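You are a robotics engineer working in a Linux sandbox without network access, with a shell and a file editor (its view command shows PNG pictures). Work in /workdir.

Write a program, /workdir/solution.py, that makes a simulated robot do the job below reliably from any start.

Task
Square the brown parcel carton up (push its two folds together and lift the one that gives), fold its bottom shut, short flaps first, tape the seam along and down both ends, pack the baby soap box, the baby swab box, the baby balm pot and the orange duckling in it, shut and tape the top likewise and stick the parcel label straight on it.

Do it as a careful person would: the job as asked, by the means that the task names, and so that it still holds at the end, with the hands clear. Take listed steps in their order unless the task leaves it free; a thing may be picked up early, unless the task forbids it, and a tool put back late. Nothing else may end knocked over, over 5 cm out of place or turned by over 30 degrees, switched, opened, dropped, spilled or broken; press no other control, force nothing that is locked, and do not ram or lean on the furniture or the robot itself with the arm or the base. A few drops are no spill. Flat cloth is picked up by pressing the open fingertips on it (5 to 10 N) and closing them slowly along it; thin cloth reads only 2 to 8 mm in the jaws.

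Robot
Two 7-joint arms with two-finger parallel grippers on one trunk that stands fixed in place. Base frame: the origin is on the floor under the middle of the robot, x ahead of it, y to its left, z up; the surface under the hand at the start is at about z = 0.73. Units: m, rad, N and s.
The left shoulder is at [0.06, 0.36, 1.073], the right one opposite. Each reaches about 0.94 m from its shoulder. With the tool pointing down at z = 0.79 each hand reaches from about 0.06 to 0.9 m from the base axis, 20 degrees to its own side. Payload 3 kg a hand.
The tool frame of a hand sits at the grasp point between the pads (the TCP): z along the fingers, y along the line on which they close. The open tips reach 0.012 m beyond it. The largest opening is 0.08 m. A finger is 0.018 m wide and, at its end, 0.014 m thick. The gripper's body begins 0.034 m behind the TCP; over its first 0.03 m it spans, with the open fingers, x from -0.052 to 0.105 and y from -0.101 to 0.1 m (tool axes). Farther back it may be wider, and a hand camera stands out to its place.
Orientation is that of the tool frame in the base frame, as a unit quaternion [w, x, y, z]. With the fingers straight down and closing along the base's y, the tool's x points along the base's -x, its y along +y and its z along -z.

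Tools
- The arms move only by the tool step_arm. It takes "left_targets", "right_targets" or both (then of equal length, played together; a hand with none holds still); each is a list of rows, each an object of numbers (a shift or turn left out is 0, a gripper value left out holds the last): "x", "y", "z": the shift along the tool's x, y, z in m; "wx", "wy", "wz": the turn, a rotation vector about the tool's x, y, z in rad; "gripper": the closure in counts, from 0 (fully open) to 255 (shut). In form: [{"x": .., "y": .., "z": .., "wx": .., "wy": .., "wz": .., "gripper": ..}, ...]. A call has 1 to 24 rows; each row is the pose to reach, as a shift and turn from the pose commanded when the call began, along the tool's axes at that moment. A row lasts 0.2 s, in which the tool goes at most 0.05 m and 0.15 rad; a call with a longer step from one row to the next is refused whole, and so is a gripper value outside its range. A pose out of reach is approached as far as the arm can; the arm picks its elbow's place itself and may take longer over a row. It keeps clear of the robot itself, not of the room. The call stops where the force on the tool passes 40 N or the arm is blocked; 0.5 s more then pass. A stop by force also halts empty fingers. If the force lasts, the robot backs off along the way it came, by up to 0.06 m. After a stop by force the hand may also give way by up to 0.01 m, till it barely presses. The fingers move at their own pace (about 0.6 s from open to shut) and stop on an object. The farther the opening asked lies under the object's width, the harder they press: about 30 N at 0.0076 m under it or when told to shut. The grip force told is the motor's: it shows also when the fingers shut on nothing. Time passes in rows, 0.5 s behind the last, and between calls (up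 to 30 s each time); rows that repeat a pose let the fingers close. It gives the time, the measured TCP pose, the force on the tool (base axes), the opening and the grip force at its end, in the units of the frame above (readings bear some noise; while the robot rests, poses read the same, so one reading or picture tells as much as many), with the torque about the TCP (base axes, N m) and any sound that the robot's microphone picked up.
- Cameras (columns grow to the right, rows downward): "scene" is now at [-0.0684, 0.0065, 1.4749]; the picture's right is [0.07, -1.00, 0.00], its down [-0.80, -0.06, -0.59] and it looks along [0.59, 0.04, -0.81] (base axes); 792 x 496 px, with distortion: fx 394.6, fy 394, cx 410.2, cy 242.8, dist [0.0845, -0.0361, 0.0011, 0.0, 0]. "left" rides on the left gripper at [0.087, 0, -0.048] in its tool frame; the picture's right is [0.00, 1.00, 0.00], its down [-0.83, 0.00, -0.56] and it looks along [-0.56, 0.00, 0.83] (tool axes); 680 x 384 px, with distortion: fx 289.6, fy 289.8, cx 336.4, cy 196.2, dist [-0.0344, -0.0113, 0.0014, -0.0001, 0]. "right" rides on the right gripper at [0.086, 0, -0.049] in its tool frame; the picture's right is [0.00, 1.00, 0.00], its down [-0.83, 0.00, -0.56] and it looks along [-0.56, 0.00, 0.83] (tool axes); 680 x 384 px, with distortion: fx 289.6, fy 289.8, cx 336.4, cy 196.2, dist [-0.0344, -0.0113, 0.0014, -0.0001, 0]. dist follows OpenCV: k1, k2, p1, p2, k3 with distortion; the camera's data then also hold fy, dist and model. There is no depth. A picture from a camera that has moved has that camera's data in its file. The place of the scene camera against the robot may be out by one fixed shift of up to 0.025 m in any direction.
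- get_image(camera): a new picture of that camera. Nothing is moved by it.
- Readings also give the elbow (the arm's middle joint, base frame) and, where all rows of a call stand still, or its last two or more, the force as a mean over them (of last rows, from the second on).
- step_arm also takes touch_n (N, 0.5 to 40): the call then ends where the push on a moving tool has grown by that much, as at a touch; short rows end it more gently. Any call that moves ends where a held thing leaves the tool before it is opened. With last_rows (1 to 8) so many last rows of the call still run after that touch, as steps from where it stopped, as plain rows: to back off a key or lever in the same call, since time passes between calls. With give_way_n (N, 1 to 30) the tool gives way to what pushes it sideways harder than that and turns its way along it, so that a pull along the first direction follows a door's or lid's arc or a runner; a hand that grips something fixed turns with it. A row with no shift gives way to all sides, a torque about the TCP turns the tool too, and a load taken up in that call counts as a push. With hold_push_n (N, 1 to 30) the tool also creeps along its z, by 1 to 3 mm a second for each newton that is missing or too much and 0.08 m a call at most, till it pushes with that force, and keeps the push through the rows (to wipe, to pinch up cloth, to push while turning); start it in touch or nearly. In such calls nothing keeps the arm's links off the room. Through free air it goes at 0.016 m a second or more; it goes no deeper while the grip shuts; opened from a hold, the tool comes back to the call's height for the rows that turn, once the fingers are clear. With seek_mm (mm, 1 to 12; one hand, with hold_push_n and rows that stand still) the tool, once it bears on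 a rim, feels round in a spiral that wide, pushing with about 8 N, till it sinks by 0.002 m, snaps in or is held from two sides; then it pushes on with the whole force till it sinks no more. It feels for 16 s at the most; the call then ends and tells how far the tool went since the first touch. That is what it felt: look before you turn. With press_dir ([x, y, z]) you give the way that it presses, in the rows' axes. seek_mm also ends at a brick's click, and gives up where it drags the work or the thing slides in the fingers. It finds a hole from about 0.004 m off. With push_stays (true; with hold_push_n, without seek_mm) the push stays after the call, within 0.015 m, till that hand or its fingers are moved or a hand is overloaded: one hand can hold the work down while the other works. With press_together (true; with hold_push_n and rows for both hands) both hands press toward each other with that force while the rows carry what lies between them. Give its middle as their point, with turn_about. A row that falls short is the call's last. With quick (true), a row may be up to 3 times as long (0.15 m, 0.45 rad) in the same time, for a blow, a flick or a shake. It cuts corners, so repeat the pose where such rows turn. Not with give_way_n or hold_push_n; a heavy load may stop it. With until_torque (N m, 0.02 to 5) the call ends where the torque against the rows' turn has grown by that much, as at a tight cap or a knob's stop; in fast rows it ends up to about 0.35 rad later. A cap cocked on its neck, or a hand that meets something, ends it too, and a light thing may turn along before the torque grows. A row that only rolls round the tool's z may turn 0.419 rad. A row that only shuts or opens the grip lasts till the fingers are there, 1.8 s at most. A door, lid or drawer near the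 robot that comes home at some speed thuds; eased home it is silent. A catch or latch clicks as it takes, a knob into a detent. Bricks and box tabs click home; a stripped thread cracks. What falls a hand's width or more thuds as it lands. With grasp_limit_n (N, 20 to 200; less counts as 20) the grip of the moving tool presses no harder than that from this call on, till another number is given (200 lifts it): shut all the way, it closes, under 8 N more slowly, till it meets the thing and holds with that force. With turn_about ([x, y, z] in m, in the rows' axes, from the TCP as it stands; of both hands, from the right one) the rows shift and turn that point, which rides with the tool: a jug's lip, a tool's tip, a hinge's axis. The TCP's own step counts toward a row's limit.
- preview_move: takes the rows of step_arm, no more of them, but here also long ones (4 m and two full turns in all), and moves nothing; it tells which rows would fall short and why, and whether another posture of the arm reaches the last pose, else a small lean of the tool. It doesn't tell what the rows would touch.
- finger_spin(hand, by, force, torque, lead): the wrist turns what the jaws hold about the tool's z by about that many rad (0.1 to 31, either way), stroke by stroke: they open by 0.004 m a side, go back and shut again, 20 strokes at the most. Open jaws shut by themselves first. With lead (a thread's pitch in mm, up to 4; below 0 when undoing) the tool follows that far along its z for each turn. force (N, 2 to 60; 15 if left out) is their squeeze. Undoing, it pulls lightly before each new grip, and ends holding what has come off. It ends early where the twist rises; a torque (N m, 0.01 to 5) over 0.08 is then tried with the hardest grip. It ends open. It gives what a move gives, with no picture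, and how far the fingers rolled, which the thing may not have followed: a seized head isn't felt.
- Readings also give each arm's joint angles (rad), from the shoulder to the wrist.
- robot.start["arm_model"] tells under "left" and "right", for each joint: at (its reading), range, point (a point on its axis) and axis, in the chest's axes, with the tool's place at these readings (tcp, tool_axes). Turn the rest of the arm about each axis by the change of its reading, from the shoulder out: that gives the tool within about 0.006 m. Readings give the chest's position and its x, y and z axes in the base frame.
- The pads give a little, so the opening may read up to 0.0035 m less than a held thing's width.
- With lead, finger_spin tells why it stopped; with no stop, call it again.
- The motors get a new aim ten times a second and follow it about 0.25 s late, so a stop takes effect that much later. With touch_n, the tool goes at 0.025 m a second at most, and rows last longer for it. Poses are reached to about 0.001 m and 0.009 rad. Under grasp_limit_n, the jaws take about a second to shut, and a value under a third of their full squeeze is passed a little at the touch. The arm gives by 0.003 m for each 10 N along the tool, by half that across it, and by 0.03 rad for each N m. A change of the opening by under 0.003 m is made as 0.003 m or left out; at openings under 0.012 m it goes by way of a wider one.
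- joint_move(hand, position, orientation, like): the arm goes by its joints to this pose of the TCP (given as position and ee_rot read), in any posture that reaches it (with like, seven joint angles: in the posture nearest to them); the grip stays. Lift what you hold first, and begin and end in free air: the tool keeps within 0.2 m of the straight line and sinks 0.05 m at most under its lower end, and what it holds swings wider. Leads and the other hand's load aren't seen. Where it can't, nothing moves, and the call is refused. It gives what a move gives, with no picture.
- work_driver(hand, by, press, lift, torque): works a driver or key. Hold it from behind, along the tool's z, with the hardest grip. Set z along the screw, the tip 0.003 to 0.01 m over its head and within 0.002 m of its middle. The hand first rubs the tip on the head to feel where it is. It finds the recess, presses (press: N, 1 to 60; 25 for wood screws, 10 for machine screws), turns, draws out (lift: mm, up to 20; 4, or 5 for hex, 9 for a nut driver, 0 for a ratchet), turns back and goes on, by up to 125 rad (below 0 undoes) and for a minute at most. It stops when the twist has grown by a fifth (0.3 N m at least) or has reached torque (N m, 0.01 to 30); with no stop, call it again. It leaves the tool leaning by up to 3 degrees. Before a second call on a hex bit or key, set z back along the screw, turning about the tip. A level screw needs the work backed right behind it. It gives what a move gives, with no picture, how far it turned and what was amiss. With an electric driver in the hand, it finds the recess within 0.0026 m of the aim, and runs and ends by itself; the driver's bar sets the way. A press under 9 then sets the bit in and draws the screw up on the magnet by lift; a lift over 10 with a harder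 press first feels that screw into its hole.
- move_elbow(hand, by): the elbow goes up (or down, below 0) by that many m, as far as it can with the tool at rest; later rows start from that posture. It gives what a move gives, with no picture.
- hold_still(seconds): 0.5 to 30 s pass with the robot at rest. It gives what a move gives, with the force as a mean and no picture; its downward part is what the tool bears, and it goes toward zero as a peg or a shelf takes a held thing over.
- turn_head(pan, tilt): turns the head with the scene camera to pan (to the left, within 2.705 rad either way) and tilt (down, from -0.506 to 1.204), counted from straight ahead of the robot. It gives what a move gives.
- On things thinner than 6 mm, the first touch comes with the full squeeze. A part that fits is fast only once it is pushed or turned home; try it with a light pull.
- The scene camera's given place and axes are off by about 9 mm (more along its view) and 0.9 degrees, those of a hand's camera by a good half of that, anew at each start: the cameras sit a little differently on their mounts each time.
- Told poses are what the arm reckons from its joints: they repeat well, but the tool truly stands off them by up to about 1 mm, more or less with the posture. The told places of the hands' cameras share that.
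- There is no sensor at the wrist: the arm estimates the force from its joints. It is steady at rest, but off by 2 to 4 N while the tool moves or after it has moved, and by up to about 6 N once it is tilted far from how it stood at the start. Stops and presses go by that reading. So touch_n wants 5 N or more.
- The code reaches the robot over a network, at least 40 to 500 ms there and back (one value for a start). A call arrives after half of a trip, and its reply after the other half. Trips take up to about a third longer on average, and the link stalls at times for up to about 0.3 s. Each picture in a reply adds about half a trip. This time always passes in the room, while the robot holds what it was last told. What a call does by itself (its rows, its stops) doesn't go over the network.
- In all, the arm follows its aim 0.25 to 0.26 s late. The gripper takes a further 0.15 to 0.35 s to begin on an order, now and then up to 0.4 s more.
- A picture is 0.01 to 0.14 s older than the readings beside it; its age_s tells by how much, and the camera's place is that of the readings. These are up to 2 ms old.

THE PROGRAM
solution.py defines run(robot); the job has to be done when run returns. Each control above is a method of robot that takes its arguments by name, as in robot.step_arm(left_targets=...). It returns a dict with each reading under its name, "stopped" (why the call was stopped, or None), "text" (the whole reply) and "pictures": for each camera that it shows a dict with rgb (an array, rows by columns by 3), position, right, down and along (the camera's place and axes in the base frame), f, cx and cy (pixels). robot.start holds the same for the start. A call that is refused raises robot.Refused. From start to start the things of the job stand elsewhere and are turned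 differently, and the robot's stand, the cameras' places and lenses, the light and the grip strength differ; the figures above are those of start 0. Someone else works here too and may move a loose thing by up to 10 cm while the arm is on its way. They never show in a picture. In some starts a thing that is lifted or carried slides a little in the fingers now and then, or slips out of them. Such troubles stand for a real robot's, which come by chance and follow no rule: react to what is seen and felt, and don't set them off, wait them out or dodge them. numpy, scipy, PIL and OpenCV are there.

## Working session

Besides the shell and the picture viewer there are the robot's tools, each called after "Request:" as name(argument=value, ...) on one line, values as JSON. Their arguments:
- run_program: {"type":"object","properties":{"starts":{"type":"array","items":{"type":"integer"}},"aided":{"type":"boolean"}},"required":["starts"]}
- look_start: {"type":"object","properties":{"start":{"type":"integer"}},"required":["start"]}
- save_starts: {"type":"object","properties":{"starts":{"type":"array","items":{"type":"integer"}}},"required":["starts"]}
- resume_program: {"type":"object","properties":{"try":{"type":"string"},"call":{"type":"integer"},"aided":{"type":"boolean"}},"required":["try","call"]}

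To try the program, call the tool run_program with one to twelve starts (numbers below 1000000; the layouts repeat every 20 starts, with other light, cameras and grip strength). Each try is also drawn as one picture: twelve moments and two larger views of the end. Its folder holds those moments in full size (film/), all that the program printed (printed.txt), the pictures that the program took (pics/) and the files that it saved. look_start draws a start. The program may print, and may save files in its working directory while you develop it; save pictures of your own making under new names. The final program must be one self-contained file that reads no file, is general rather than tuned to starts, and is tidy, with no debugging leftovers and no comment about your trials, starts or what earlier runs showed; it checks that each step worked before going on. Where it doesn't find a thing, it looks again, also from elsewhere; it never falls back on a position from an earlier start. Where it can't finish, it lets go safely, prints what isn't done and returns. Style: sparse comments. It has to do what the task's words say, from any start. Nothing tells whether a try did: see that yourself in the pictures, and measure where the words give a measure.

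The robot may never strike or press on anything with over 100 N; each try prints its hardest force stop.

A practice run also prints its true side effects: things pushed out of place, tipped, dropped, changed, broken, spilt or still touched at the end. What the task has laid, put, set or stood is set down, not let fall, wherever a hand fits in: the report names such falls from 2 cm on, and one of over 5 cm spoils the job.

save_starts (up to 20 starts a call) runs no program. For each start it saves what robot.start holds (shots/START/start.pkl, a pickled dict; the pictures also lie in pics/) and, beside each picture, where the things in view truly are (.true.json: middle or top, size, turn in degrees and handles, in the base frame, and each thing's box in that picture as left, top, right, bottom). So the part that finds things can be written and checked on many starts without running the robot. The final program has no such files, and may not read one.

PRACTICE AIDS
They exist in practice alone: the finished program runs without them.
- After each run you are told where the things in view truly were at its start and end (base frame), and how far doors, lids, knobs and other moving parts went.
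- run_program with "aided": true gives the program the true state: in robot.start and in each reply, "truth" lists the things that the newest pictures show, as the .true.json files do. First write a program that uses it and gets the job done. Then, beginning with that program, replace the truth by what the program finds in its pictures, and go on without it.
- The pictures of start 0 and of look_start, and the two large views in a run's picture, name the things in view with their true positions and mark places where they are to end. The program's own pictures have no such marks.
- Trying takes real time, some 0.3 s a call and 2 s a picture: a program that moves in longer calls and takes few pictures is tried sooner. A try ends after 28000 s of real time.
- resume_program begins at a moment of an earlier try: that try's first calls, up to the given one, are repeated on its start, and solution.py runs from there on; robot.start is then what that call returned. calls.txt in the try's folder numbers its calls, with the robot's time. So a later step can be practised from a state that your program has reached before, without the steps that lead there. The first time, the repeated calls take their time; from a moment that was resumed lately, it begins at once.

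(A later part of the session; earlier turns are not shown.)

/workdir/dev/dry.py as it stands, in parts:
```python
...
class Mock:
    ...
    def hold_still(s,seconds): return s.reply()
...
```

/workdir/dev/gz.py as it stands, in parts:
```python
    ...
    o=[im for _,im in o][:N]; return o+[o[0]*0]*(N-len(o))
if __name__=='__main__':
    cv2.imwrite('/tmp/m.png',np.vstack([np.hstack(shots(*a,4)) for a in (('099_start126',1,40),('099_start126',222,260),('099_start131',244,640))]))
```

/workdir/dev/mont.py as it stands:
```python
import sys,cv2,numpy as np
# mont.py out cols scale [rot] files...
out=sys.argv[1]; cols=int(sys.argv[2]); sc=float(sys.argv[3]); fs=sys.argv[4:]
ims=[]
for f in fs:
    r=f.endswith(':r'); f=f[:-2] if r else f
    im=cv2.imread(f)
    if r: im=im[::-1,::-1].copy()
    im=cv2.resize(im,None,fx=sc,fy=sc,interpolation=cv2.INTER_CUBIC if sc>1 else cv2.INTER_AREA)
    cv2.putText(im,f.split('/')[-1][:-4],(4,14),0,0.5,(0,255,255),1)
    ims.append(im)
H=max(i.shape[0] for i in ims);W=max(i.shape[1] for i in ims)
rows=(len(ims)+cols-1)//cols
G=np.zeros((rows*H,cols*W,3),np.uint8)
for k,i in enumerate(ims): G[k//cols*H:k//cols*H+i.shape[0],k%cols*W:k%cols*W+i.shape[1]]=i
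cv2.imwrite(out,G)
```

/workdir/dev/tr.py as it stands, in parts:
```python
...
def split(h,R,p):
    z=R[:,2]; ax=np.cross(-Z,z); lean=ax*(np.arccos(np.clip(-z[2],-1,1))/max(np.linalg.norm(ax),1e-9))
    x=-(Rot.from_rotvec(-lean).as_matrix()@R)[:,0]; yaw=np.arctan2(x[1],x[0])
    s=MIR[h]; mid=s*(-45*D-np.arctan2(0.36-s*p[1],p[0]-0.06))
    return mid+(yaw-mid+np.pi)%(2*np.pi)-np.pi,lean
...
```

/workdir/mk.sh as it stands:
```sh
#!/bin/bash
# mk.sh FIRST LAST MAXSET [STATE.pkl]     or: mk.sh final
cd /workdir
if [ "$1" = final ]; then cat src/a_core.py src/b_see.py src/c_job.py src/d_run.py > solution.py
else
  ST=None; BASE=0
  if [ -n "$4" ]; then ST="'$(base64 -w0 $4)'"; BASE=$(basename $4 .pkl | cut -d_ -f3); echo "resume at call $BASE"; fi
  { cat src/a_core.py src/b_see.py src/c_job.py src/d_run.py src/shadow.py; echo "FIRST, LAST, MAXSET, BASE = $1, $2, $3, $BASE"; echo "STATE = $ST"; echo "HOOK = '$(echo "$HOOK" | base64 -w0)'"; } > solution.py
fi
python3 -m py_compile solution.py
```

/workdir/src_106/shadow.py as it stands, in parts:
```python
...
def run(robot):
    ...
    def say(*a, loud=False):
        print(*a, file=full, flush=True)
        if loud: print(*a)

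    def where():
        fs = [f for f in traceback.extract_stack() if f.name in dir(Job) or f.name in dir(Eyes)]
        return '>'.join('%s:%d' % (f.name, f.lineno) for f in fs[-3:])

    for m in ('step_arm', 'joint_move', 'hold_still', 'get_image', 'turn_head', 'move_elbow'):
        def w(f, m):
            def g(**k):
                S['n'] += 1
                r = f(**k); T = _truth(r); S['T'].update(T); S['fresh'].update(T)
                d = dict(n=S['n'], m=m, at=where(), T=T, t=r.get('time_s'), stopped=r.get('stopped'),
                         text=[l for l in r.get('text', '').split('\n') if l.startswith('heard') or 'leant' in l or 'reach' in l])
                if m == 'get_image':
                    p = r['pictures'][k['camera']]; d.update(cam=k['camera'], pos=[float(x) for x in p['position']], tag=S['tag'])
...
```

View /workdir/runs/108_start212/film.png

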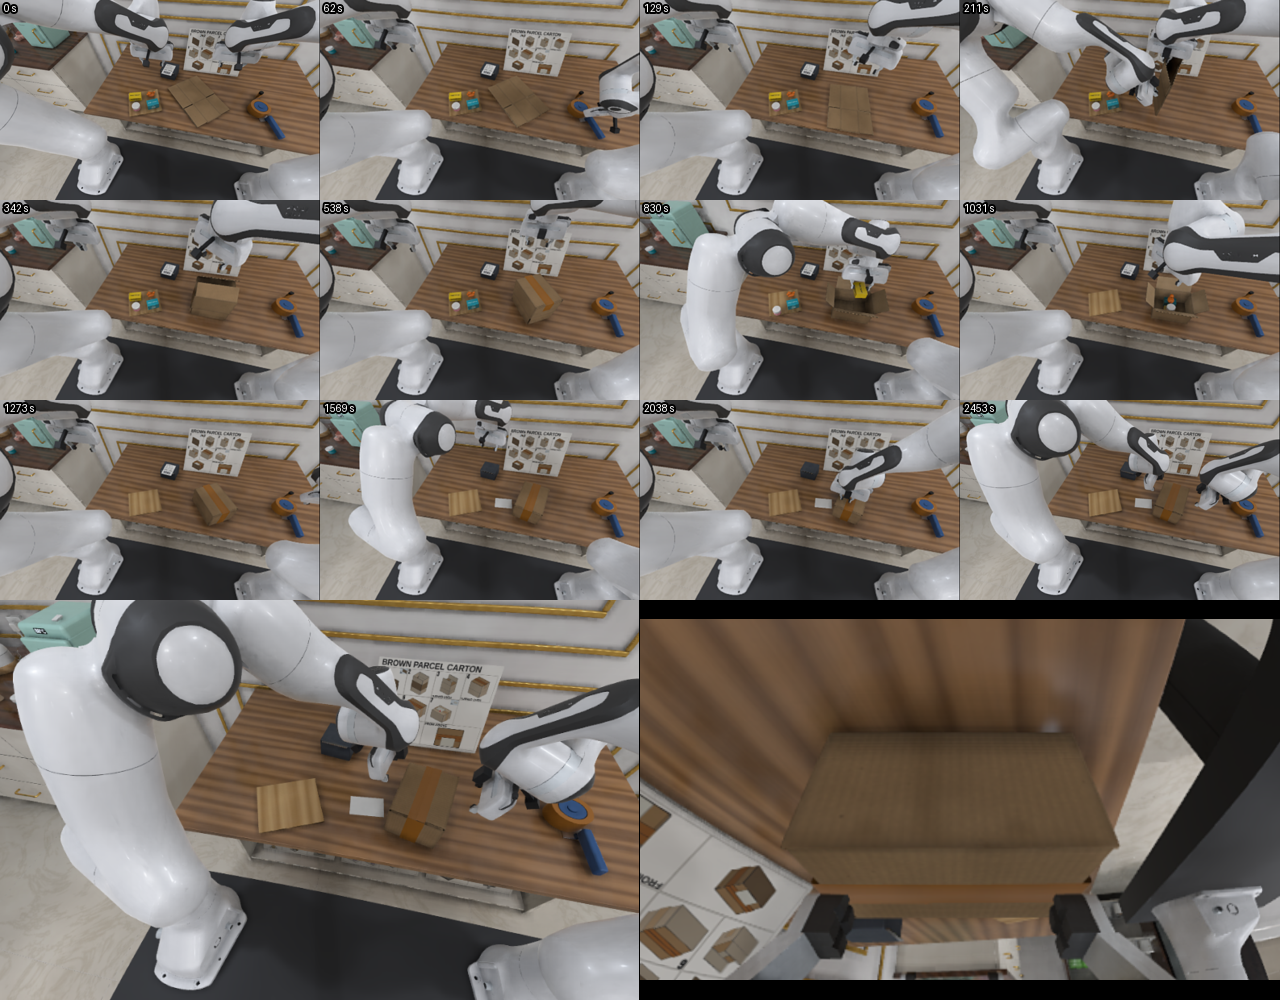

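View /workdir/runs/108_start217/film.png

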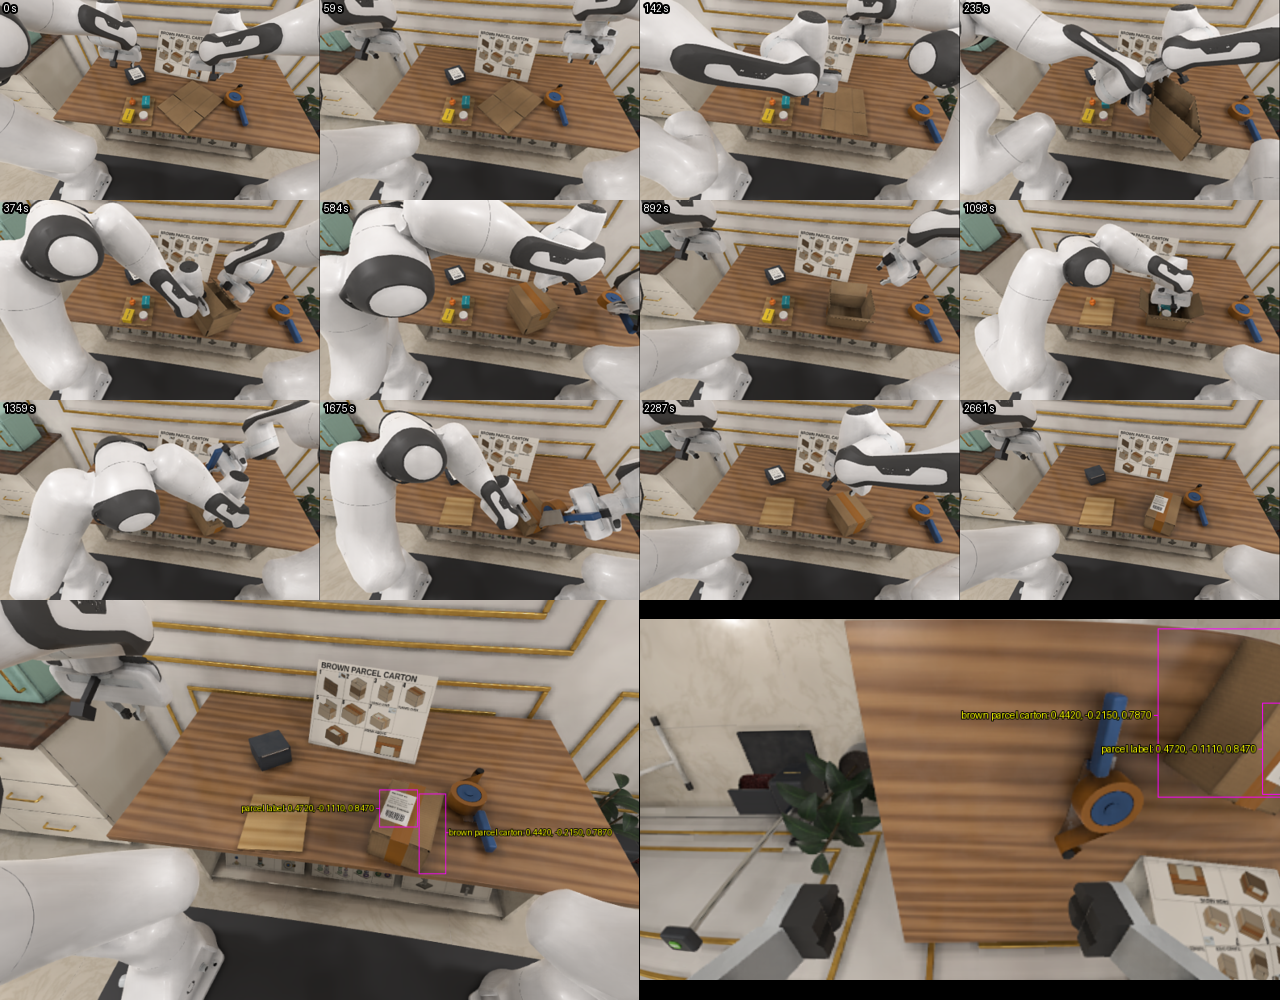

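```bash
cd /workdir && cat > dev/pc.py <<'E'
"""pc.py RUN CALL...: pictures of get_image calls in a run without a log (scene pictures skipped)"""
import sys,glob,json
def pics(run):
    calls=[int(l.split()[0]) for l in open('/workdir/runs/%s/calls.txt'%run) if 'get_image' in l]
    A=sorted((f for f in glob.glob('/workdir/runs/%s/pics/*.png'%run) if not f.split('/')[-1].startswith('000')),key=lambda f:int(f.split('/')[-1].split('_')[0]))
    return calls,A
if __name__=='__main__':
    calls,A=pics(sys.argv[1]); 
    if len(calls)!=len(A): print(len(calls),len(A),file=sys.stderr)
    print(*[A[len(A)-len(calls)+calls.index(int(n))] for n in sys.argv[2:]])
E
python3 dev/pc.py 108_start212 649 653 664 682 686 711; python3 dev/mont.py /tmp/m.png 3 0.75 $(python3 dev/pc.py 108_start212 649 653 664 682 686 797); cat src/shadow.py
```

```text
/workdir/runs/108_start212/pics/708_left.png /workdir/runs/108_start212/pics/712_left.png /workdir/runs/108_start212/pics/723_left.png /workdir/runs/108_start212/pics/742_right.png /workdir/runs/108_start212/pics/746_right.png /workdir/runs/108_start212/pics/772_left.png


# ---------------- development shim ----------------
import json, pickle, base64, traceback, sys, inspect
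np.set_printoptions(precision=3, suppress=True, linewidth=200)
_run = run


def _truth(r):
    return {t['name'].replace('brown parcel carton', 'c'): {k: v for k, v in t.items() if k in ('centre', 'yaw', 'tilt', 'now', 'top')} for t in r.get('truth', []) or []}


def _box_pose(T):
    c = T['c']; ang = next((T[k]['now'] if k != 'c back wall' else 180 - T[k]['now'] for k in ('c left wall', 'c right wall', 'c back wall') if k in T), 89)
    up = c['centre'][2] < 0.82; Q = rot(Z, c['yaw']); u, n = Q[:, 0], Q[:, 1]
    ctr = vec(*c['centre']) + 0.0765 * (cos(ang) * u + sin(ang) * n * (-1 if up else 1)); e = 'top' if up else 'bottom'
    g = lambda s: T.get('c %s %s flap' % (s, e), {}).get('now', np.nan)
    return vec(ctr[0], ctr[1], c['yaw'], 180 - ang if up else ang, g('left'), g('right'), *((g('back'), g('front')) if up else (g('front'), g('back'))))


def _true_pose(thing, T):
    try:
        if isinstance(thing, Box):
            t = _box_pose(T)
            return t if abs(wrap(t[2] - thing.yaw)) < 90 else vec(*t[:2], t[2] + 180, *t[[3, 5, 4, 7, 6]])
        if isinstance(thing, Flat):
            c = T['c']; return vec(*(vec(*c['centre']) - 0.105 * rot(Z, c['yaw']) @ X)[:2], c['yaw'], T['c left wall']['now'] if 'c left wall' in T else 180 - T['c back wall']['now'])
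        if thing.name == 'tape gun':
            t = T['blue tape gun']; return vec(*(vec(*t['centre']) + rot(Z, t['yaw']) @ vec(0.141, -0.05, 0))[:2], t['yaw'])
        t = T[thing.name]
        if thing.name == 'parcel label': return vec(*t['centre'][:2], t['yaw'] + 90)
        return vec(*t['centre'][:2], t['yaw'] if 'pot' not in thing.name else thing.yaw)
    except KeyError:
        return None


def _err(thing, T):
    t = _true_pose(thing, T); s = '%s %.3f %.3f %s' % (thing.name.split()[-2 if 'box' in thing.name else -1], *thing.pose[:2], ' '.join('%.0f' % a for a in thing.pose[2:3 if isinstance(thing, Gift) else None]))
    if t is None: return s
    e = thing.pose - t; e[:2] *= 1e3; e[2] = wrap(e[2], 0, 180)
    tilt = T.get(thing.name, T.get('c', {}) if thing.name == 'carton' else {}).get('tilt', 0)
    return s + ' err ' + ' '.join('%.0f' % a for a in e) + (' tilt %d' % tilt if tilt not in (0, 90) else '')


def run(robot):
    S = dict(n=BASE, T={}, tag='', fresh={})
    if 'left_position' not in robot.start: robot.start = robot.hold_still(seconds=0.5); S['n'] += 1
    log = open('log.jsonl', 'a'); full = open('full.txt', 'a')

    def say(*a, loud=False):
        print(*a, file=full, flush=True)
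        if loud: print(*a)

    def where():
        fs = [f for f in traceback.extract_stack() if f.name in dir(Job) or f.name in dir(Eyes)]
        return '>'.join('%s:%d' % (f.name, f.lineno) for f in fs[-3:])

    for m in ('step_arm', 'joint_move', 'hold_still', 'get_image', 'turn_head', 'move_elbow'):
        def w(f, m):
            def g(**k):
                S['n'] += 1
                r = f(**k); T = _truth(r); S['T'].update(T); S['fresh'].update(T)
                d = dict(n=S['n'], m=m, at=where(), T=T, t=r.get('time_s'), stopped=r.get('stopped'),
                         text=[l for l in r.get('text', '').split('\n') if l.startswith('heard') or 'leant' in l or 'reach' in l])
                if m == 'get_image':
                    p = r['pictures'][k['camera']]; d.update(cam=k['camera'], pos=[float(x) for x in p['position']], tag=S['tag'])
                    r0 = job.arms.now
                else: r0 = r
                d['tool'] = {h: [r0[h + '_position'], r0[h + '_ee_rot'], r0[h + '_joint angles'], r0[h + '_opening'], r0[h + '_wrist_force']] for h in SIDE}
                print(json.dumps(d), file=log, flush=True)
                if any('thud' in l or 'leant' in l for l in d['text']): say('  !', S['n'], d['at'], d['text'], loud=True)
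                return r
            return g
        setattr(robot, m, w(getattr(robot, m), m))

    things = lambda: dict(flat=job.flat, inverted=job.inverted, upright=job.upright, gun=job.gun, label=job.label, **{g.name: g for g in job.gifts})

    def state():
        return dict(poses={k: t.pose.copy() for k, t in things().items()}, carton=next(k for k, t in things().items() if t is job.carton), errors=job.eyes.errors,
                    attrs={k: v for k, v in job.__dict__.items() if isinstance(v, (np.ndarray, float, bool, int, set, dict)) or k == 'board'})

    find, confirm = Eyes.find, Eyes.confirm

    def find2(self, *forms):
        n = S['n']; S['fresh'] = {}; S['tag'] = [next((k for k, t in things().items() if t is forms[0]), '?'), forms[0].pose.tolist()]
        t = find(self, *forms)
        if S['n'] > n: say('  %d find %s share %.2f' % (S['n'], _err(t, S['fresh']), fit(t.model, t.pose, t.spread * 0.01, t.views, t.colour, 0.003)[1]))
        return t

    def confirm2(self, thing, *cameras):
        S['fresh'] = {}; S['tag'] = [next(k for k, t in things().items() if t is thing), thing.pose.tolist()]
        try: return confirm(self, thing, *cameras)
        finally: say('  %d confirm %s' % (S['n'], _err(thing, S['fresh'])))

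    Eyes.find, Eyes.confirm = find2, confirm2
    job = Job(robot)
    if STATE:
        st = pickle.loads(base64.b64decode(STATE))
        for k, t in things().items(): t.pose = st['poses'][k]
        job.carton = things()[st['carton']]; job.eyes.errors = st['errors']; job.__dict__.update(st['attrs'])
        job.board = (*job.board, 0)[:6]
        for g in job.gifts: g.pose, g.board = g.pose[:3], job.board
    exec(base64.b64decode(HOOK).decode(), dict(globals(), job=job))
    let_go = job.let_go; setbacks = [0]

    def let_go2():
        say('    at', S['n'], ' '.join('%s:%d' % (f.name, f.lineno) for f in traceback.extract_tb(sys.exc_info()[2])[1:]), loud=True)
        setbacks[0] += 1
        if setbacks[0] > MAXSET: job.eyes.snap('left'); job.eyes.snap('right'); raise KeyboardInterrupt
        let_go()
    job.let_go = let_go2
    stages = job.stages()
    try:
        for k, (what, stage) in list(enumerate(stages))[FIRST:LAST + 1]:
            def step():
                pickle.dump(state(), open('state_%d_%d.pkl' % (k, S['n']), 'wb'))
                say('== %d %s call %d t=%.0f' % (k, what, S['n'], job.arms.now['time_s']))
                S['k'] = S.get('k', 0) + 1
                if S['k'] > getattr(job, 'steps', 999): raise KeyboardInterrupt
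                return stage()
            if not carry_out(job, what, step):
                print('Not done:', what, 'call', S['n']); return
            if k == 0:
                for t in things().values():
                    if not isinstance(t, Box): say('  survey', _err(t, S['T']))
                say('  plan', {k: np.round(getattr(job, k), 3).tolist() for k in 'edge spot tape_spot flip_spot gun_home gun_park'.split()})
        print('done', LAST, 'call', S['n'], 't=%.0f' % job.arms.now['time_s'])
    except KeyboardInterrupt:
        pass
```

View /tmp/m.png

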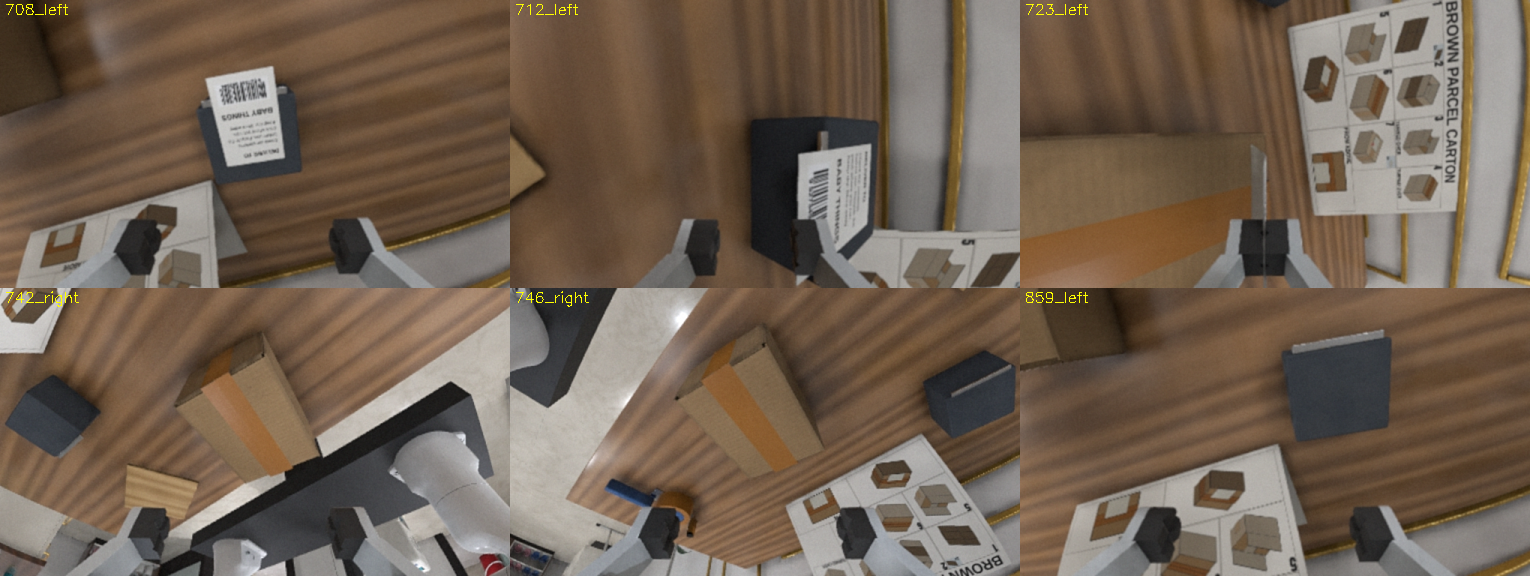

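```bash
cd /workdir && ./mk.sh 0 14 2 && cat dev/lg.py
```

```text
import json,sys,numpy as np
np.set_printoptions(precision=3,suppress=True,linewidth=220)
def load(run): return [json.loads(l) for l in open('/workdir/runs/'+run+'/log.jsonl')]
if __name__=='__main__':
    L=load(sys.argv[1]); a,b=int(sys.argv[2]),int(sys.argv[3]); hands=sys.argv[4] if len(sys.argv)>4 else 'lr'; keys=sys.argv[5:]
    for d in L:
        if a<=d['n']<=b:
            o='%d %s %s '%(d['n'],d['m'][:5],d['at'].split('>')[-1])
            for h in ('left','right'):
                t=d['tool'][h]
                if h[0] in hands: o+='%s %s op %.4f F %s '%(h[0],np.array(t[0]),t[3],np.round(t[4]).astype(int))+(str(np.round(t[2],2)) if 'q' in hands else '')
            for k in keys:
                for n,t in d['T'].items():
                    if n==k or (len(k)>1 and k in n): o+=' | %s %s'%(n,' '.join(str(v) for v in t.values()))
            print(o,d['text'] or '',d['stopped'] or '')
```

Request:
run_program(starts=[212,217,213], aided=true)

```text
start 212: the program ran to its end; ended at 1108 s after 527 calls; force stops 0; side effects: none; picture: runs/109_start212/film.png
truly, at the start (base frame, m): brown parcel carton middle [0.473, -0.128, 0.732], turned 40.0 degrees; baby soap box middle [0.451, 0.334, 0.754], turned -73.0 degrees; brown parcel carton inside top [0.505, -0.166, 0.808], turned 40.0 degrees; baby swab box middle [0.411, 0.202, 0.759], turned -63.0 degrees; baby balm pot middle [0.37, 0.301, 0.758], turned -157.0 degrees; orange duckling middle [0.492, 0.236, 0.761], turned 133.0 degrees; parcel label middle [0.708, 0.15, 0.805], turned -100.0 degrees; brown parcel carton left bottom flap middle [0.508, -0.216, 0.738], turned to 0.0 degrees (shut 90.0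, open 0.0); brown parcel carton front bottom flap middle [0.533, -0.2, 0.732], turned to 0.0 degrees (shut 90.0, open 0.0); brown parcel carton left wall middle [0.45, -0.148, 0.738], turned to 2.0 degrees (shut 90.0, open 0.0); brown parcel carton back bottom flap middle [0.648, -0.103, 0.741], turned to 0.0 degrees (shut 90.0, open 0.0); gift board middle [0.432, 0.267, 0.734], turned -157.0 degrees; brown parcel carton back wall middle [0.587, -0.031, 0.741], turned to 178.0 degrees (shut 90.0, open 0.0); brown parcel carton back top flap middle [0.527, 0.04, 0.741], turned to 0.0 degrees (shut 90.0, open 0.0); brown parcel carton left top flap middle [0.392, -0.079, 0.738], turned to 0.0 degrees (shut 90.0, open 0.0); brown parcel carton front top flap middle [0.412, -0.056, 0.732], turned to 0.0 degrees (shut 90.0, open 0.0)
truly, at the end (base frame, m): brown parcel carton middle [0.527, -0.159, 0.789], turned -91.0 degrees; baby soap box middle [0.423, -0.159, 0.751], turned -172.0 degrees; brown parcel carton inside top [0.45, -0.158, 0.739], turned -91.0 degrees; baby swab box middle [0.457, -0.012, 0.754], turned -83.0 degrees; baby balm pot middle [0.37, 0.301, 0.758], turned -157.0 degrees; orange duckling middle [0.492, 0.236, 0.761], turned 133.0 degrees; parcel label middle [0.708, 0.15, 0.805], turned -100.0 degrees; brown parcel carton left top flap middle [0.45, -0.026, 0.868], turned to -43.6 degrees (shut 90.0, open 0.0); brown parcel carton front top flap middle [0.552, -0.16, 0.872], turned to -44.0 degrees (shut 90.0, open 0.0); brown parcel carton left wall middle [0.451, -0.053, 0.788], turned to 88.9 degrees (shut 90.0, open 0.0); brown parcel carton back top flap middle [0.346, -0.159, 0.871], turned to -42.4 degrees (shut 90.0, open 0.0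); brown parcel carton left bottom flap middle [0.452, -0.091, 0.736], turned to 89.7 degrees (shut 90.0, open 0.0); brown parcel carton back wall middle [0.373, -0.16, 0.787], turned to 91.1 degrees (shut 90.0, open 0.0); brown parcel carton front bottom flap middle [0.489, -0.159, 0.733], turned to 89.4 degrees (shut 90.0, open 0.0); brown parcel carton right top flap middle [0.447, -0.293, 0.868], turned to -43.7 degrees (shut 90.0, open 0.0); brown parcel carton back bottom flap middle [0.412, -0.16, 0.732], turned to 89.4 degrees (shut 90.0, open 0.0)
truly, parts that move: brown parcel carton left bottom flap turns from 90 (shut) to 0 (open) degrees: 0 at the start, 0 to 111.6 on the way, 89.7 at the end; brown parcel carton front bottom flap turns from 90 (shut) to 0 (open) degrees: 0 at the start, -0.1 to 90.3 on the way, 89.4 at the end; brown parcel carton left wall turns from 90 (shut) to 0 (open) degrees: 2 at the start, 2 to 135 on the way, 88.9 at the end; brown parcel carton back bottom flap turns from 90 (shut) to 0 (open) degrees: 0 at the start, -18.5 to 90.3 on the way, 89.4 at the end; brown parcel carton back wall turns from 90 (shut) to 0 (open) degrees: 178 at the start, 45 to 178 on the way, 91.1 at the end; brown parcel carton back top flap turns from 90 (shut) to 0 (open) degrees: 0 at the start, -78.7 to 1.9 on the way, -42.4 at the end; brown parcel carton left top flap turns from 90 (shut) to 0 (open) degrees: 0 at the start, -80.8 to 1.5 on the way, -43.6 at the end; brown parcel carton front top flap turns from 90 (shut) to 0 (open) degrees: 0 at the start, -81.4 to 2.3 on the way, -44 at the end
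  ! 203 seal:1399>tape:1430 ['heard: thud']
While trying to tape the bottom: stopped in row 15 (right hand): the held thing left the tool; the commanded pose is now the measured one
    at 203 step:1770 seal:1399 tape:1430 roll:1425 move:185
  ! 489 pack:1502 ['heard: thud']
While trying to pack the baby swab box: stopped in row 13 (left hand): the held thing left the tool; the commanded pose is now the measured one
    at 489 step:1770 <lambda>:902 pack:1502 carry:206 move:185
While trying to pack the baby swab box: the baby swab box is not to be found
    at 525 step:1770 <lambda>:902 pack:1485 find2:1736 find:798

start 217: the program ran to its end; ended at 1889 s after 873 calls; force stops 0; side effects: none; picture: runs/109_start217/film.png
truly, at the start (base frame, m): brown parcel carton middle [0.496, -0.028, 0.732], turned -39.0 degrees; baby soap box middle [0.393, 0.289, 0.754], turned -1.0 degrees; brown parcel carton inside top [0.465, -0.066, 0.808], turned -39.0 degrees; baby swab box middle [0.506, 0.209, 0.759], turned 9.0 degrees; baby balm pot middle [0.4, 0.201, 0.758], turned -85.0 degrees; orange duckling middle [0.499, 0.297, 0.761], turned -155.0 degrees; parcel label middle [0.715, 0.323, 0.805], turned -54.0 degrees; brown parcel carton back bottom flap middle [0.554, -0.195, 0.741], turned to 0.0 degrees (shut 90.0, open 0.0); brown parcel carton back wall middle [0.613, -0.121, 0.741], turned to 178.0 degrees (shut 90.0, open 0.0); brown parcel carton front bottom flap middle [0.437, -0.101, 0.732], turned to 0.0 degrees (shut 90.0, open 0.0); brown parcel carton left bottom flap middle [0.416, -0.079, 0.738], turned to 0.0 degrees (shut 90.0, open 0.0); gift board middle [0.451, 0.25, 0.734], turned -85.0 degrees; brown parcel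 carton left wall middle [0.473, -0.009, 0.738], turned to 2.0 degrees (shut 90.0, open 0.0); label feeder middle [0.735, 0.339, 0.767], turned -54.0 degrees; brown parcel carton back top flap middle [0.672, -0.048, 0.741], turned to 0.0 degrees (shut 90.0, open 0.0); brown parcel carton front top flap middle [0.555, 0.046, 0.732], turned to 0.0 degrees (shut 90.0, open 0.0)
truly, at the end (base frame, m): brown parcel carton middle [0.503, -0.239, 0.787], turned -150.0 degrees; parcel label middle [0.715, 0.323, 0.805], turned -54.0 degrees; blue tape gun middle [0.515, -0.611, 0.759], turned 0.0 degrees; brown parcel carton right wall middle [0.371, -0.226, 0.787], turned to 89.6 degrees (shut 90.0, open 0.0); brown parcel carton front top flap middle [0.484, -0.206, 0.843], turned to 90.1 degrees (shut 90.0, open 0.0); brown parcel carton right top flap middle [0.404, -0.207, 0.839], turned to 89.8 degrees (shut 90.0, open 0.0); brown parcel carton front bottom flap middle [0.484, -0.206, 0.732], turned to 90.0 degrees (shut 90.0, open 0.0)
truly, parts that move: brown parcel carton back bottom flap turns from 90 (shut) to 0 (open) degrees: 0 at the start, -12.9 to 90.3 on the way, 90 at the end; brown parcel carton back wall turns from 90 (shut) to 0 (open) degrees: 178 at the start, 45 to 178 on the way, 90.4 at the end; brown parcel carton front bottom flap turns from 90 (shut) to 0 (open) degrees: 0 at the start, -0.1 to 90.3 on the way, 90 at the end; brown parcel carton left bottom flap turns from 90 (shut) to 0 (open) degrees: 0 at the start, 0 to 113.6 on the way, 89.7 at the end; brown parcel carton left wall turns from 90 (shut) to 0 (open) degrees: 2 at the start, 2 to 135 on the way, 89.6 at the end; brown parcel carton back top flap turns from 90 (shut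) to 0 (open) degrees: 0 at the start, -79.7 to 90.3 on the way, 90.2 at the end; brown parcel carton front top flap turns from 90 (shut) to 0 (open) degrees: 0 at the start, -80.1 to 90.3 on the way, 90.1 at the end; brown parcel carton left top flap turns from 90 (shut) to 0 (open) degrees: 0 at the start, -80.6 to 113.2 on the way, 89.8 at the end
While trying to tape the bottom: stopped in row 4 (right hand): the held thing left the tool; the commanded pose is now the measured one
    at 331 step:1770 seal:1398 take_gun:993 move:185
  ! 677 pack:1502 ['heard: thud']
While trying to pack the orange duckling: stopped in row 20 (left hand): the held thing left the tool; the commanded pose is now the measured one
    at 677 step:1770 <lambda>:902 pack:1502 carry:206 move:185
While trying to tape the top: stopped in row 5 (right hand): the held thing left the tool; the commanded pose is now the measured one
    at 871 step:1770 seal:1398 take_gun:993 move:185

start 213: the program ran to its end; ended at 1607 s after 664 calls; force stops 0; side effects: none; picture: runs/109_start213/film.png
truly, at the start (base frame, m): brown parcel carton middle [0.405, -0.237, 0.732], turned 31.0 degrees; baby soap box middle [0.452, 0.322, 0.754], turned -102.0 degrees; brown parcel carton inside top [0.431, -0.28, 0.808], turned 31.0 degrees; baby swab box middle [0.354, 0.225, 0.759], turned -92.0 degrees; baby balm pot middle [0.364, 0.331, 0.758], turned 174.0 degrees; orange duckling middle [0.441, 0.216, 0.761], turned 104.0 degrees; parcel label middle [0.588, 0.157, 0.805], turned -108.0 degrees; label feeder middle [0.613, 0.149, 0.767], turned -108.0 degrees; gift board middle [0.404, 0.272, 0.734], turned 174.0 degrees; brown parcel carton back bottom flap middle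 [0.582, -0.242, 0.741], turned to 0.0 degrees (shut 90.0, open 0.0); brown parcel carton back wall middle [0.534, -0.161, 0.741], turned to 178.0 degrees (shut 90.0, open 0.0); brown parcel carton front bottom flap middle [0.453, -0.318, 0.732], turned to 0.0 degrees (shut 90.0, open 0.0); brown parcel carton left bottom flap middle [0.425, -0.33, 0.738], turned to 0.0 degrees (shut 90.0, open 0.0); brown parcel carton left wall middle [0.379, -0.253, 0.738], turned to 2.0 degrees (shut 90.0, open 0.0); brown parcel carton back top flap middle [0.486, -0.08, 0.741], turned to 0.0 degrees (shut 90.0, open 0.0); brown parcel carton right top flap middle [0.514, -0.068, 0.734], turned to -0.0 degrees (shut 90.0, open 0.0)
truly, at the end (base frame, m): brown parcel carton middle [0.444, -0.23, 0.787], turned 165.0 degrees; parcel label middle [0.472, -0.128, 0.845], turned -105.0 degrees; blue tape gun middle [0.419, -0.468, 0.759], turned -12.0 degrees; gift board middle [0.404, 0.272, 0.734], turned 174.0 degrees
truly, parts that move: brown parcel carton back bottom flap turns from 90 (shut) to 0 (open) degrees: 0 at the start, -25.7 to 90.3 on the way, 90 at the end; brown parcel carton back wall turns from 90 (shut) to 0 (open) degrees: 178 at the start, 45 to 178 on the way, 91.1 at the end; brown parcel carton front bottom flap turns from 90 (shut) to 0 (open) degrees: 0 at the start, -0.5 to 90.3 on the way, 90 at the end; brown parcel carton left bottom flap turns from 90 (shut) to 0 (open) degrees: 0 at the start, 0 to 113.9 on the way, 89.7 at the end; brown parcel carton left wall turns from 90 (shut) to 0 (open) degrees: 2 at the start, 2 to 135 on the way, 88.9 at the end; brown parcel carton back top flap turns from 90 (shut) to 0 (open) degrees: 0 at the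 start, -80.2 to 90.3 on the way, 90.2 at the end; brown parcel carton right top flap turns from 90 (shut) to 0 (open) degrees: -0 at the start, -81.2 to 113 on the way, 89.9 at the end; brown parcel carton left top flap turns from 90 (shut) to 0 (open) degrees: 0 at the start, -80.6 to 111.7 on the way, 89.9 at the end
done 14 call 664 t=1607
```

```bash
cd /workdir && cat > dev/peek.py <<'E'
def run(robot):
    r = robot.hold_still(seconds=0.5)
    for k in ('left_position', 'left_opening', 'right_position', 'left_wrist_force', 'right_wrist_force'): print(k, r[k], end=' ')
    for c in ('scene', 'left', 'right'):
        r = robot.get_image(camera=c)
        for t in r.get('truth', []):
            if 'label' in t['name'] or t['name'] == 'brown parcel carton': print(c, {k: v for k, v in t.items() if k in ('name', 'centre', 'yaw', 'tilt')})
E
cp dev/peek.py solution.py; sed -n 662,682p runs/108_start212/calls.txt | tr '\n' ';'
```

```text
662 1379.3 s step_arm;663 1382.7 s step_arm;664 1382.8 s get_image;665 1387.9 s step_arm;666 1391.8 s joint_move;667 1393.3 s step_arm;668 1396.3 s step_arm;669 1398.5 s step_arm;670 1400.2 s step_arm;671 1405.6 s step_arm;672 1407.8 s step_arm;673 1410.2 s step_arm;674 1413.7 s joint_move;675 1419.1 s step_arm;676 1424.5 s step_arm;677 1426.5 s step_arm;678 1428.3 s step_arm;679 1431.6 s joint_move;680 1434.5 s joint_move;681 1435.8 s step_arm;682 1435.9 s get_image;
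```

Request:
resume_program(try="108_start212", call=669, aided=true)

```text
start 212: the program ran to its end; ended at 1400 s after 4 calls; force stops 0; side effects: pc label is still touched; pc carton back top is still touched; picture: runs/110_start212/film.png
truly, at the start (base frame, m): brown parcel carton middle [0.473, -0.128, 0.732], turned 40.0 degrees; baby soap box middle [0.451, 0.334, 0.754], turned -73.0 degrees; brown parcel carton inside top [0.505, -0.166, 0.808], turned 40.0 degrees; baby swab box middle [0.411, 0.202, 0.759], turned -63.0 degrees; baby balm pot middle [0.37, 0.301, 0.758], turned -157.0 degrees; orange duckling middle [0.492, 0.236, 0.761], turned 133.0 degrees; parcel label middle [0.708, 0.15, 0.805], turned -100.0 degrees; brown parcel carton left bottom flap middle [0.508, -0.216, 0.738], turned to 0.0 degrees (shut 90.0, open 0.0); brown parcel carton front bottom flap middle [0.533, -0.2, 0.732], turned to 0.0 degrees (shut 90.0, open 0.0); brown parcel carton left wall middle [0.45, -0.148, 0.738], turned to 2.0 degrees (shut 90.0, open 0.0); brown parcel carton back bottom flap middle [0.648, -0.103, 0.741], turned to 0.0 degrees (shut 90.0, open 0.0); gift board middle [0.432, 0.267, 0.734], turned -157.0 degrees; brown parcel carton back wall middle [0.587, -0.031, 0.741], turned to 178.0 degrees (shut 90.0, open 0.0); brown parcel carton back top flap middle [0.527, 0.04, 0.741], turned to 0.0 degrees (shut 90.0, open 0.0); brown parcel carton left top flap middle [0.392, -0.079, 0.738], turned to 0.0 degrees (shut 90.0, open 0.0); brown parcel carton front top flap middle [0.412, -0.056, 0.732], turned to 0.0 degrees (shut 90.0, open 0.0)
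truly, at the end (base frame, m): brown parcel carton middle [0.446, -0.231, 0.787], turned 165.0 degrees; parcel label middle [0.467, -0.125, 0.876], turned -105.0 degrees; brown parcel carton left top flap middle [0.531, -0.174, 0.839], turned to 89.7 degrees (shut 90.0, open 0.0); brown parcel carton back top flap middle [0.474, -0.119, 0.843], turned to 89.4 degrees (shut 90.0, open 0.0); brown parcel carton right top flap middle [0.398, -0.139, 0.839], turned to 89.7 degrees (shut 90.0, open 0.0); brown parcel carton front top flap middle [0.455, -0.194, 0.843], turned to 89.4 degrees (shut 90.0, open 0.0); brown parcel carton left wall middle [0.568, -0.183, 0.787], turned to 89.6 degrees (shut 90.0, open 0.0); brown parcel carton back wall middle [0.483, -0.082, 0.787], turned to 90.4 degrees (shut 90.0, open 0.0); brown parcel carton right wall middle [0.361, -0.13, 0.787], turned to 89.6 degrees (shut 90.0, open 0.0); label feeder middle [0.734, 0.146, 0.767], turned -100.0 degrees; parcel leaflet middle [0.901, -0.167, 0.863], turned -91.0 degrees; gift board middle [0.432, 0.267, 0.734], turned -157.0 degrees
truly, parts that move: brown parcel carton left bottom flap turns from 90 (shut) to 0 (open) degrees: 0 at the start, 0 to 112.1 on the way, 89.7 at the end; brown parcel carton front bottom flap turns from 90 (shut) to 0 (open) degrees: 0 at the start, -0.1 to 90.3 on the way, 90 at the end; brown parcel carton left wall turns from 90 (shut) to 0 (open) degrees: 2 at the start, 2 to 135 on the way, 89.6 at the end; brown parcel carton back bottom flap turns from 90 (shut) to 0 (open) degrees: 0 at the start, -17.6 to 90.3 on the way, 90 at the end; brown parcel carton back wall turns from 90 (shut) to 0 (open) degrees: 178 at the start, 45 to 178 on the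 way, 90.4 at the end; brown parcel carton back top flap turns from 90 (shut) to 0 (open) degrees: 0 at the start, -79.3 to 90.3 on the way, 89.4 at the end; brown parcel carton left top flap turns from 90 (shut) to 0 (open) degrees: 0 at the start, -80.1 to 111 on the way, 89.7 at the end; brown parcel carton front top flap turns from 90 (shut) to 0 (open) degrees: 0 at the start, -79.5 to 90.3 on the way, 89.4 at the end
left_position [0.4381, -0.1171, 0.8705] left_opening 0.0004 right_position [0.527, -0.1394, 0.8588] left_wrist_force [-5.3, 4.4, 8.1] right_wrist_force [1.0, 0.9, 5.9] scene {'name': 'brown parcel carton', 'centre': [0.446, -0.231, 0.787], 'yaw': 165.0, 'tilt': 90}
scene {'name': 'parcel label', 'centre': [0.467, -0.125, 0.876], 'yaw': -105.0, 'tilt': 55}
left {'name': 'brown parcel carton', 'centre': [0.446, -0.231, 0.787], 'yaw': 165.0, 'tilt': 90}
left {'name': 'parcel label', 'centre': [0.467, -0.125, 0.876], 'yaw': -105.0, 'tilt': 55}
right {'name': 'brown parcel carton', 'centre': [0.446, -0.231, 0.787], 'yaw': 165.0, 'tilt': 90}
right {'name': 'parcel label', 'centre': [0.467, -0.125, 0.876], 'yaw': -105.0, 'tilt': 55}
right {'name': 'label feeder', 'centre': [0.734, 0.146, 0.767], 'yaw': -100.0, 'tilt': 0}
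```

```bash
cd /workdir && ls runs/110_start212/pics | tr '\n' ' '; python3 dev/mont.py /tmp/m.png 2 1.0 $(ls runs/110_start212/pics/*.png | tail -3) $(python3 dev/pc.py 108_start212 664); python3 dev/lg.py 109_start213 600 640 lr label | cut -c1-230 | grep -n lay_label
```

```text
731_scene.json 731_scene.png 732_left.json 732_left.png 733_right.json 733_right.png 7:606 step_ lay_label:1603 l [0.586 0.157 1.   ] op 0.0797 F [3 0 0] r [ 0.42 -0.62  1.12] op 0.0800 F [1 0 0]  | parcel label [0.588, 0.157, 0.805] -108.0 0 | label feeder [0.613, 0.149, 0.767] -108.0 0  
8:607 joint lay_label:1604 l [0.499 0.186 1.   ] op 0.0797 F [ 2  1 -1] r [ 0.42 -0.62  1.12] op 0.0800 F [1 0 0]  | parcel label [0.588, 0.157, 0.805] -108.0 0 | label feeder [0.613, 0.149, 0.767] -108.0 0  
9:608 step_ lay_label:1605 l [0.499 0.187 0.809] op 0.0326 F [2 2 0] r [ 0.42 -0.62  1.12] op 0.0800 F [1 1 0]  | parcel label [0.588, 0.157, 0.805] -108.0 0 | label feeder [0.613, 0.149, 0.767] -108.0 0  
11:610 step_ lay_label:1607 l [0.542 0.172 0.809] op 0.0326 F [3 2 0] r [ 0.42 -0.62  1.12] op 0.0800 F [1 1 0]  | parcel label [0.588, 0.157, 0.805] -108.0 0 | label feeder [0.613, 0.149, 0.767] -108.0 0  
12:611 step_ lay_label:1610 l [0.544 0.172 0.814] op 0.0326 F [ 2  2 -1] r [ 0.42 -0.62  1.12] op 0.0800 F [1 1 0]  | parcel label [0.588, 0.157, 0.805] -108.0 0 | label feeder [0.613, 0.149, 0.767] -108.0 0  
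13:612 step_ lay_label:1611 l [0.544 0.172 0.814] op 0.0178 F [ 2  3 -1] r [ 0.42 -0.62  1.12] op 0.0800 F [1 1 0]  | parcel label [0.588, 0.157, 0.808] -108.0 0 | label feeder [0.613, 0.149, 0.767] -108.0 0  
14:613 step_ lay_label:1610 l [0.546 0.171 0.821] op 0.0178 F [ 2  2 -2] r [ 0.42 -0.62  1.12] op 0.0800 F [1 1 0]  | parcel label [0.589, 0.157, 0.812] -108.0 0 | label feeder [0.613, 0.149, 0.767] -108.0 0  
15:614 step_ lay_label:1611 l [0.546 0.171 0.821] op 0.0094 F [ 2  2 -2] r [ 0.42 -0.62  1.12] op 0.0800 F [2 1 0]  | parcel label [0.59, 0.156, 0.814] -108.0 0 | label feeder [0.613, 0.149, 0.767] -108.0 0  
16:615 step_ lay_label:1610 l [0.548 0.17  0.826] op 0.0094 F [ 3  1 -2] r [ 0.42 -0.62  1.12] op 0.0800 F [2 1 0]  | parcel label [0.591, 0.156, 0.816] -108.0 0 | label feeder [0.613, 0.149, 0.767] -108.0 0  
17:616 step_ lay_label:1611 l [0.549 0.17  0.826] op 0.0003 F [5 3 1] r [ 0.42 -0.62  1.12] op 0.0800 F [2 1 0]  | parcel label [0.589, 0.157, 0.823] -108.0 30 | label feeder [0.613, 0.149, 0.767] -108.0 0  
18:617 step_ lay_label:1612 l [0.461 0.198 0.894] op 0.0003 F [ 4  1 -2] r [ 0.42 -0.62  1.12] op 0.0800 F [ 1  0 -1]  | parcel label [0.489, 0.188, 0.854] -108.0 55 | label feeder [0.613, 0.149, 0.767] -108.0 0  
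19:618 step_ lay_label:1613 l [0.461 0.199 1.   ] op 0.0003 F [3 2 1] r [ 0.42  -0.619  1.12 ] op 0.0800 F [2 0 0]  | parcel label [0.487, 0.19, 0.959] -108.0 57 | label feeder [0.613, 0.149, 0.767] -108.0 0  
20:619 step_ lay_label:1613 l [ 0.475 -0.126  0.955] op 0.0003 F [4 0 2] r [ 0.42 -0.62  1.12] op 0.0800 F [2 1 0]  | parcel label [0.503, -0.134, 0.915] -105.0 56  
22:621 step_ lay_label:1615 l [ 0.441 -0.117  0.871] op 0.0003 F [7 3 8] r [ 0.42 -0.62  1.12] op 0.0800 F [2 1 0]  | parcel label [0.484, -0.129, 0.861] -105.0 1  
23:622 joint lay_label:1617 l [ 0.44  -0.118  0.871] op 0.0003 F [6 3 8] r [ 0.521 -0.367  0.98 ] op 0.0800 F [1 0 1]  | parcel label [0.483, -0.129, 0.861] -105.0 1  
24:623 step_ lay_label:1617 l [ 0.44  -0.118  0.871] op 0.0003 F [6 3 7] r [ 0.521 -0.367  0.919] op 0.0304 F [0 0 0]  | parcel label [0.483, -0.129, 0.861] -105.0 1  
25:624 step_ lay_label:1618 l [ 0.44  -0.118  0.871] op 0.0003 F [6 3 6] r [ 0.555 -0.148  0.898] op 0.0304 F [1 0 0]  | parcel label [0.483, -0.129, 0.861] -105.0 1  
26:625 step_ lay_label:1619 l [ 0.437 -0.118  0.871] op 0.0003 F [-2  4  5] r [ 0.527 -0.14   0.859] op 0.0304 F [4 1 9]  | parcel label [0.48, -0.13, 0.861] -105.0 1  
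27:626 step_ lay_label:1620 l [ 0.437 -0.119  0.871] op 0.0174 F [4 2 1] r [ 0.527 -0.14   0.859] op 0.0304 F [2 2 9]  | parcel label [0.477, -0.13, 0.858] -105.0 3  
28:627 step_ lay_label:1621 l [ 0.374 -0.099  0.915] op 0.0174 F [4 1 0] r [ 0.527 -0.14   0.859] op 0.0304 F [2 2 8]  | parcel label [0.473, -0.128, 0.845] -105.0 0  
29:628 step_ lay_label:1622 l [0.374 0.149 0.915] op 0.0174 F [ 4  2 -2] r [ 0.527 -0.14   0.859] op 0.0302 F [3 1 8]  | parcel label [0.472, -0.128, 0.845] -105.0 0  
30:629 step_ lay_label:1623 l [0.374 0.15  1.08 ] op 0.0174 F [ 4  1 -2] r [ 0.527 -0.14   0.859] op 0.0302 F [3 1 7]  | parcel label [0.472, -0.128, 0.845] -105.0 0  
31:630 joint lay_label:1623 l [0.421 0.5   1.12 ] op 0.0174 F [3 0 0] r [ 0.527 -0.14   0.859] op 0.0304 F [2 1 8]  | parcel label [0.472, -0.128, 0.845] -105.0 0  
32:631 step_ lay_label:1624 l [0.421 0.5   1.12 ] op 0.0174 F [4 1 0] r [ 0.476 -0.127  0.86 ] op 0.0304 F [0 0 1]  | parcel label [0.472, -0.128, 0.845] -105.0 0  
33:632 step_ lay_label:1624 l [0.421 0.5   1.12 ] op 0.0174 F [ 5  1 -1] r [ 0.427 -0.114  0.865] op 0.0304 F [0 2 1]  | parcel label [0.472, -0.128, 0.845] -105.0 0  
34:633 step_ lay_label:1624 l [0.421 0.5   1.12 ] op 0.0174 F [4 1 0] r [ 0.41  -0.109  0.864] op 0.0304 F [0 1 0]  | parcel label [0.472, -0.128, 0.845] -105.0 0  
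35:634 step_ lay_label:1625 l [0.421 0.5   1.12 ] op 0.0174 F [5 2 0] r [ 0.41 -0.11  1.08] op 0.0304 F [1 1 0]  | parcel label [0.472, -0.128, 0.845] -105.0 0  
36:635 joint lay_label:1625 l [0.421 0.499 1.12 ] op 0.0174 F [ 4  0 -1] r [ 0.42  -0.621  1.12 ] op 0.0304 F [ 0  0 -1]  | parcel label [0.472, -0.128, 0.845] -105.0 0  
```

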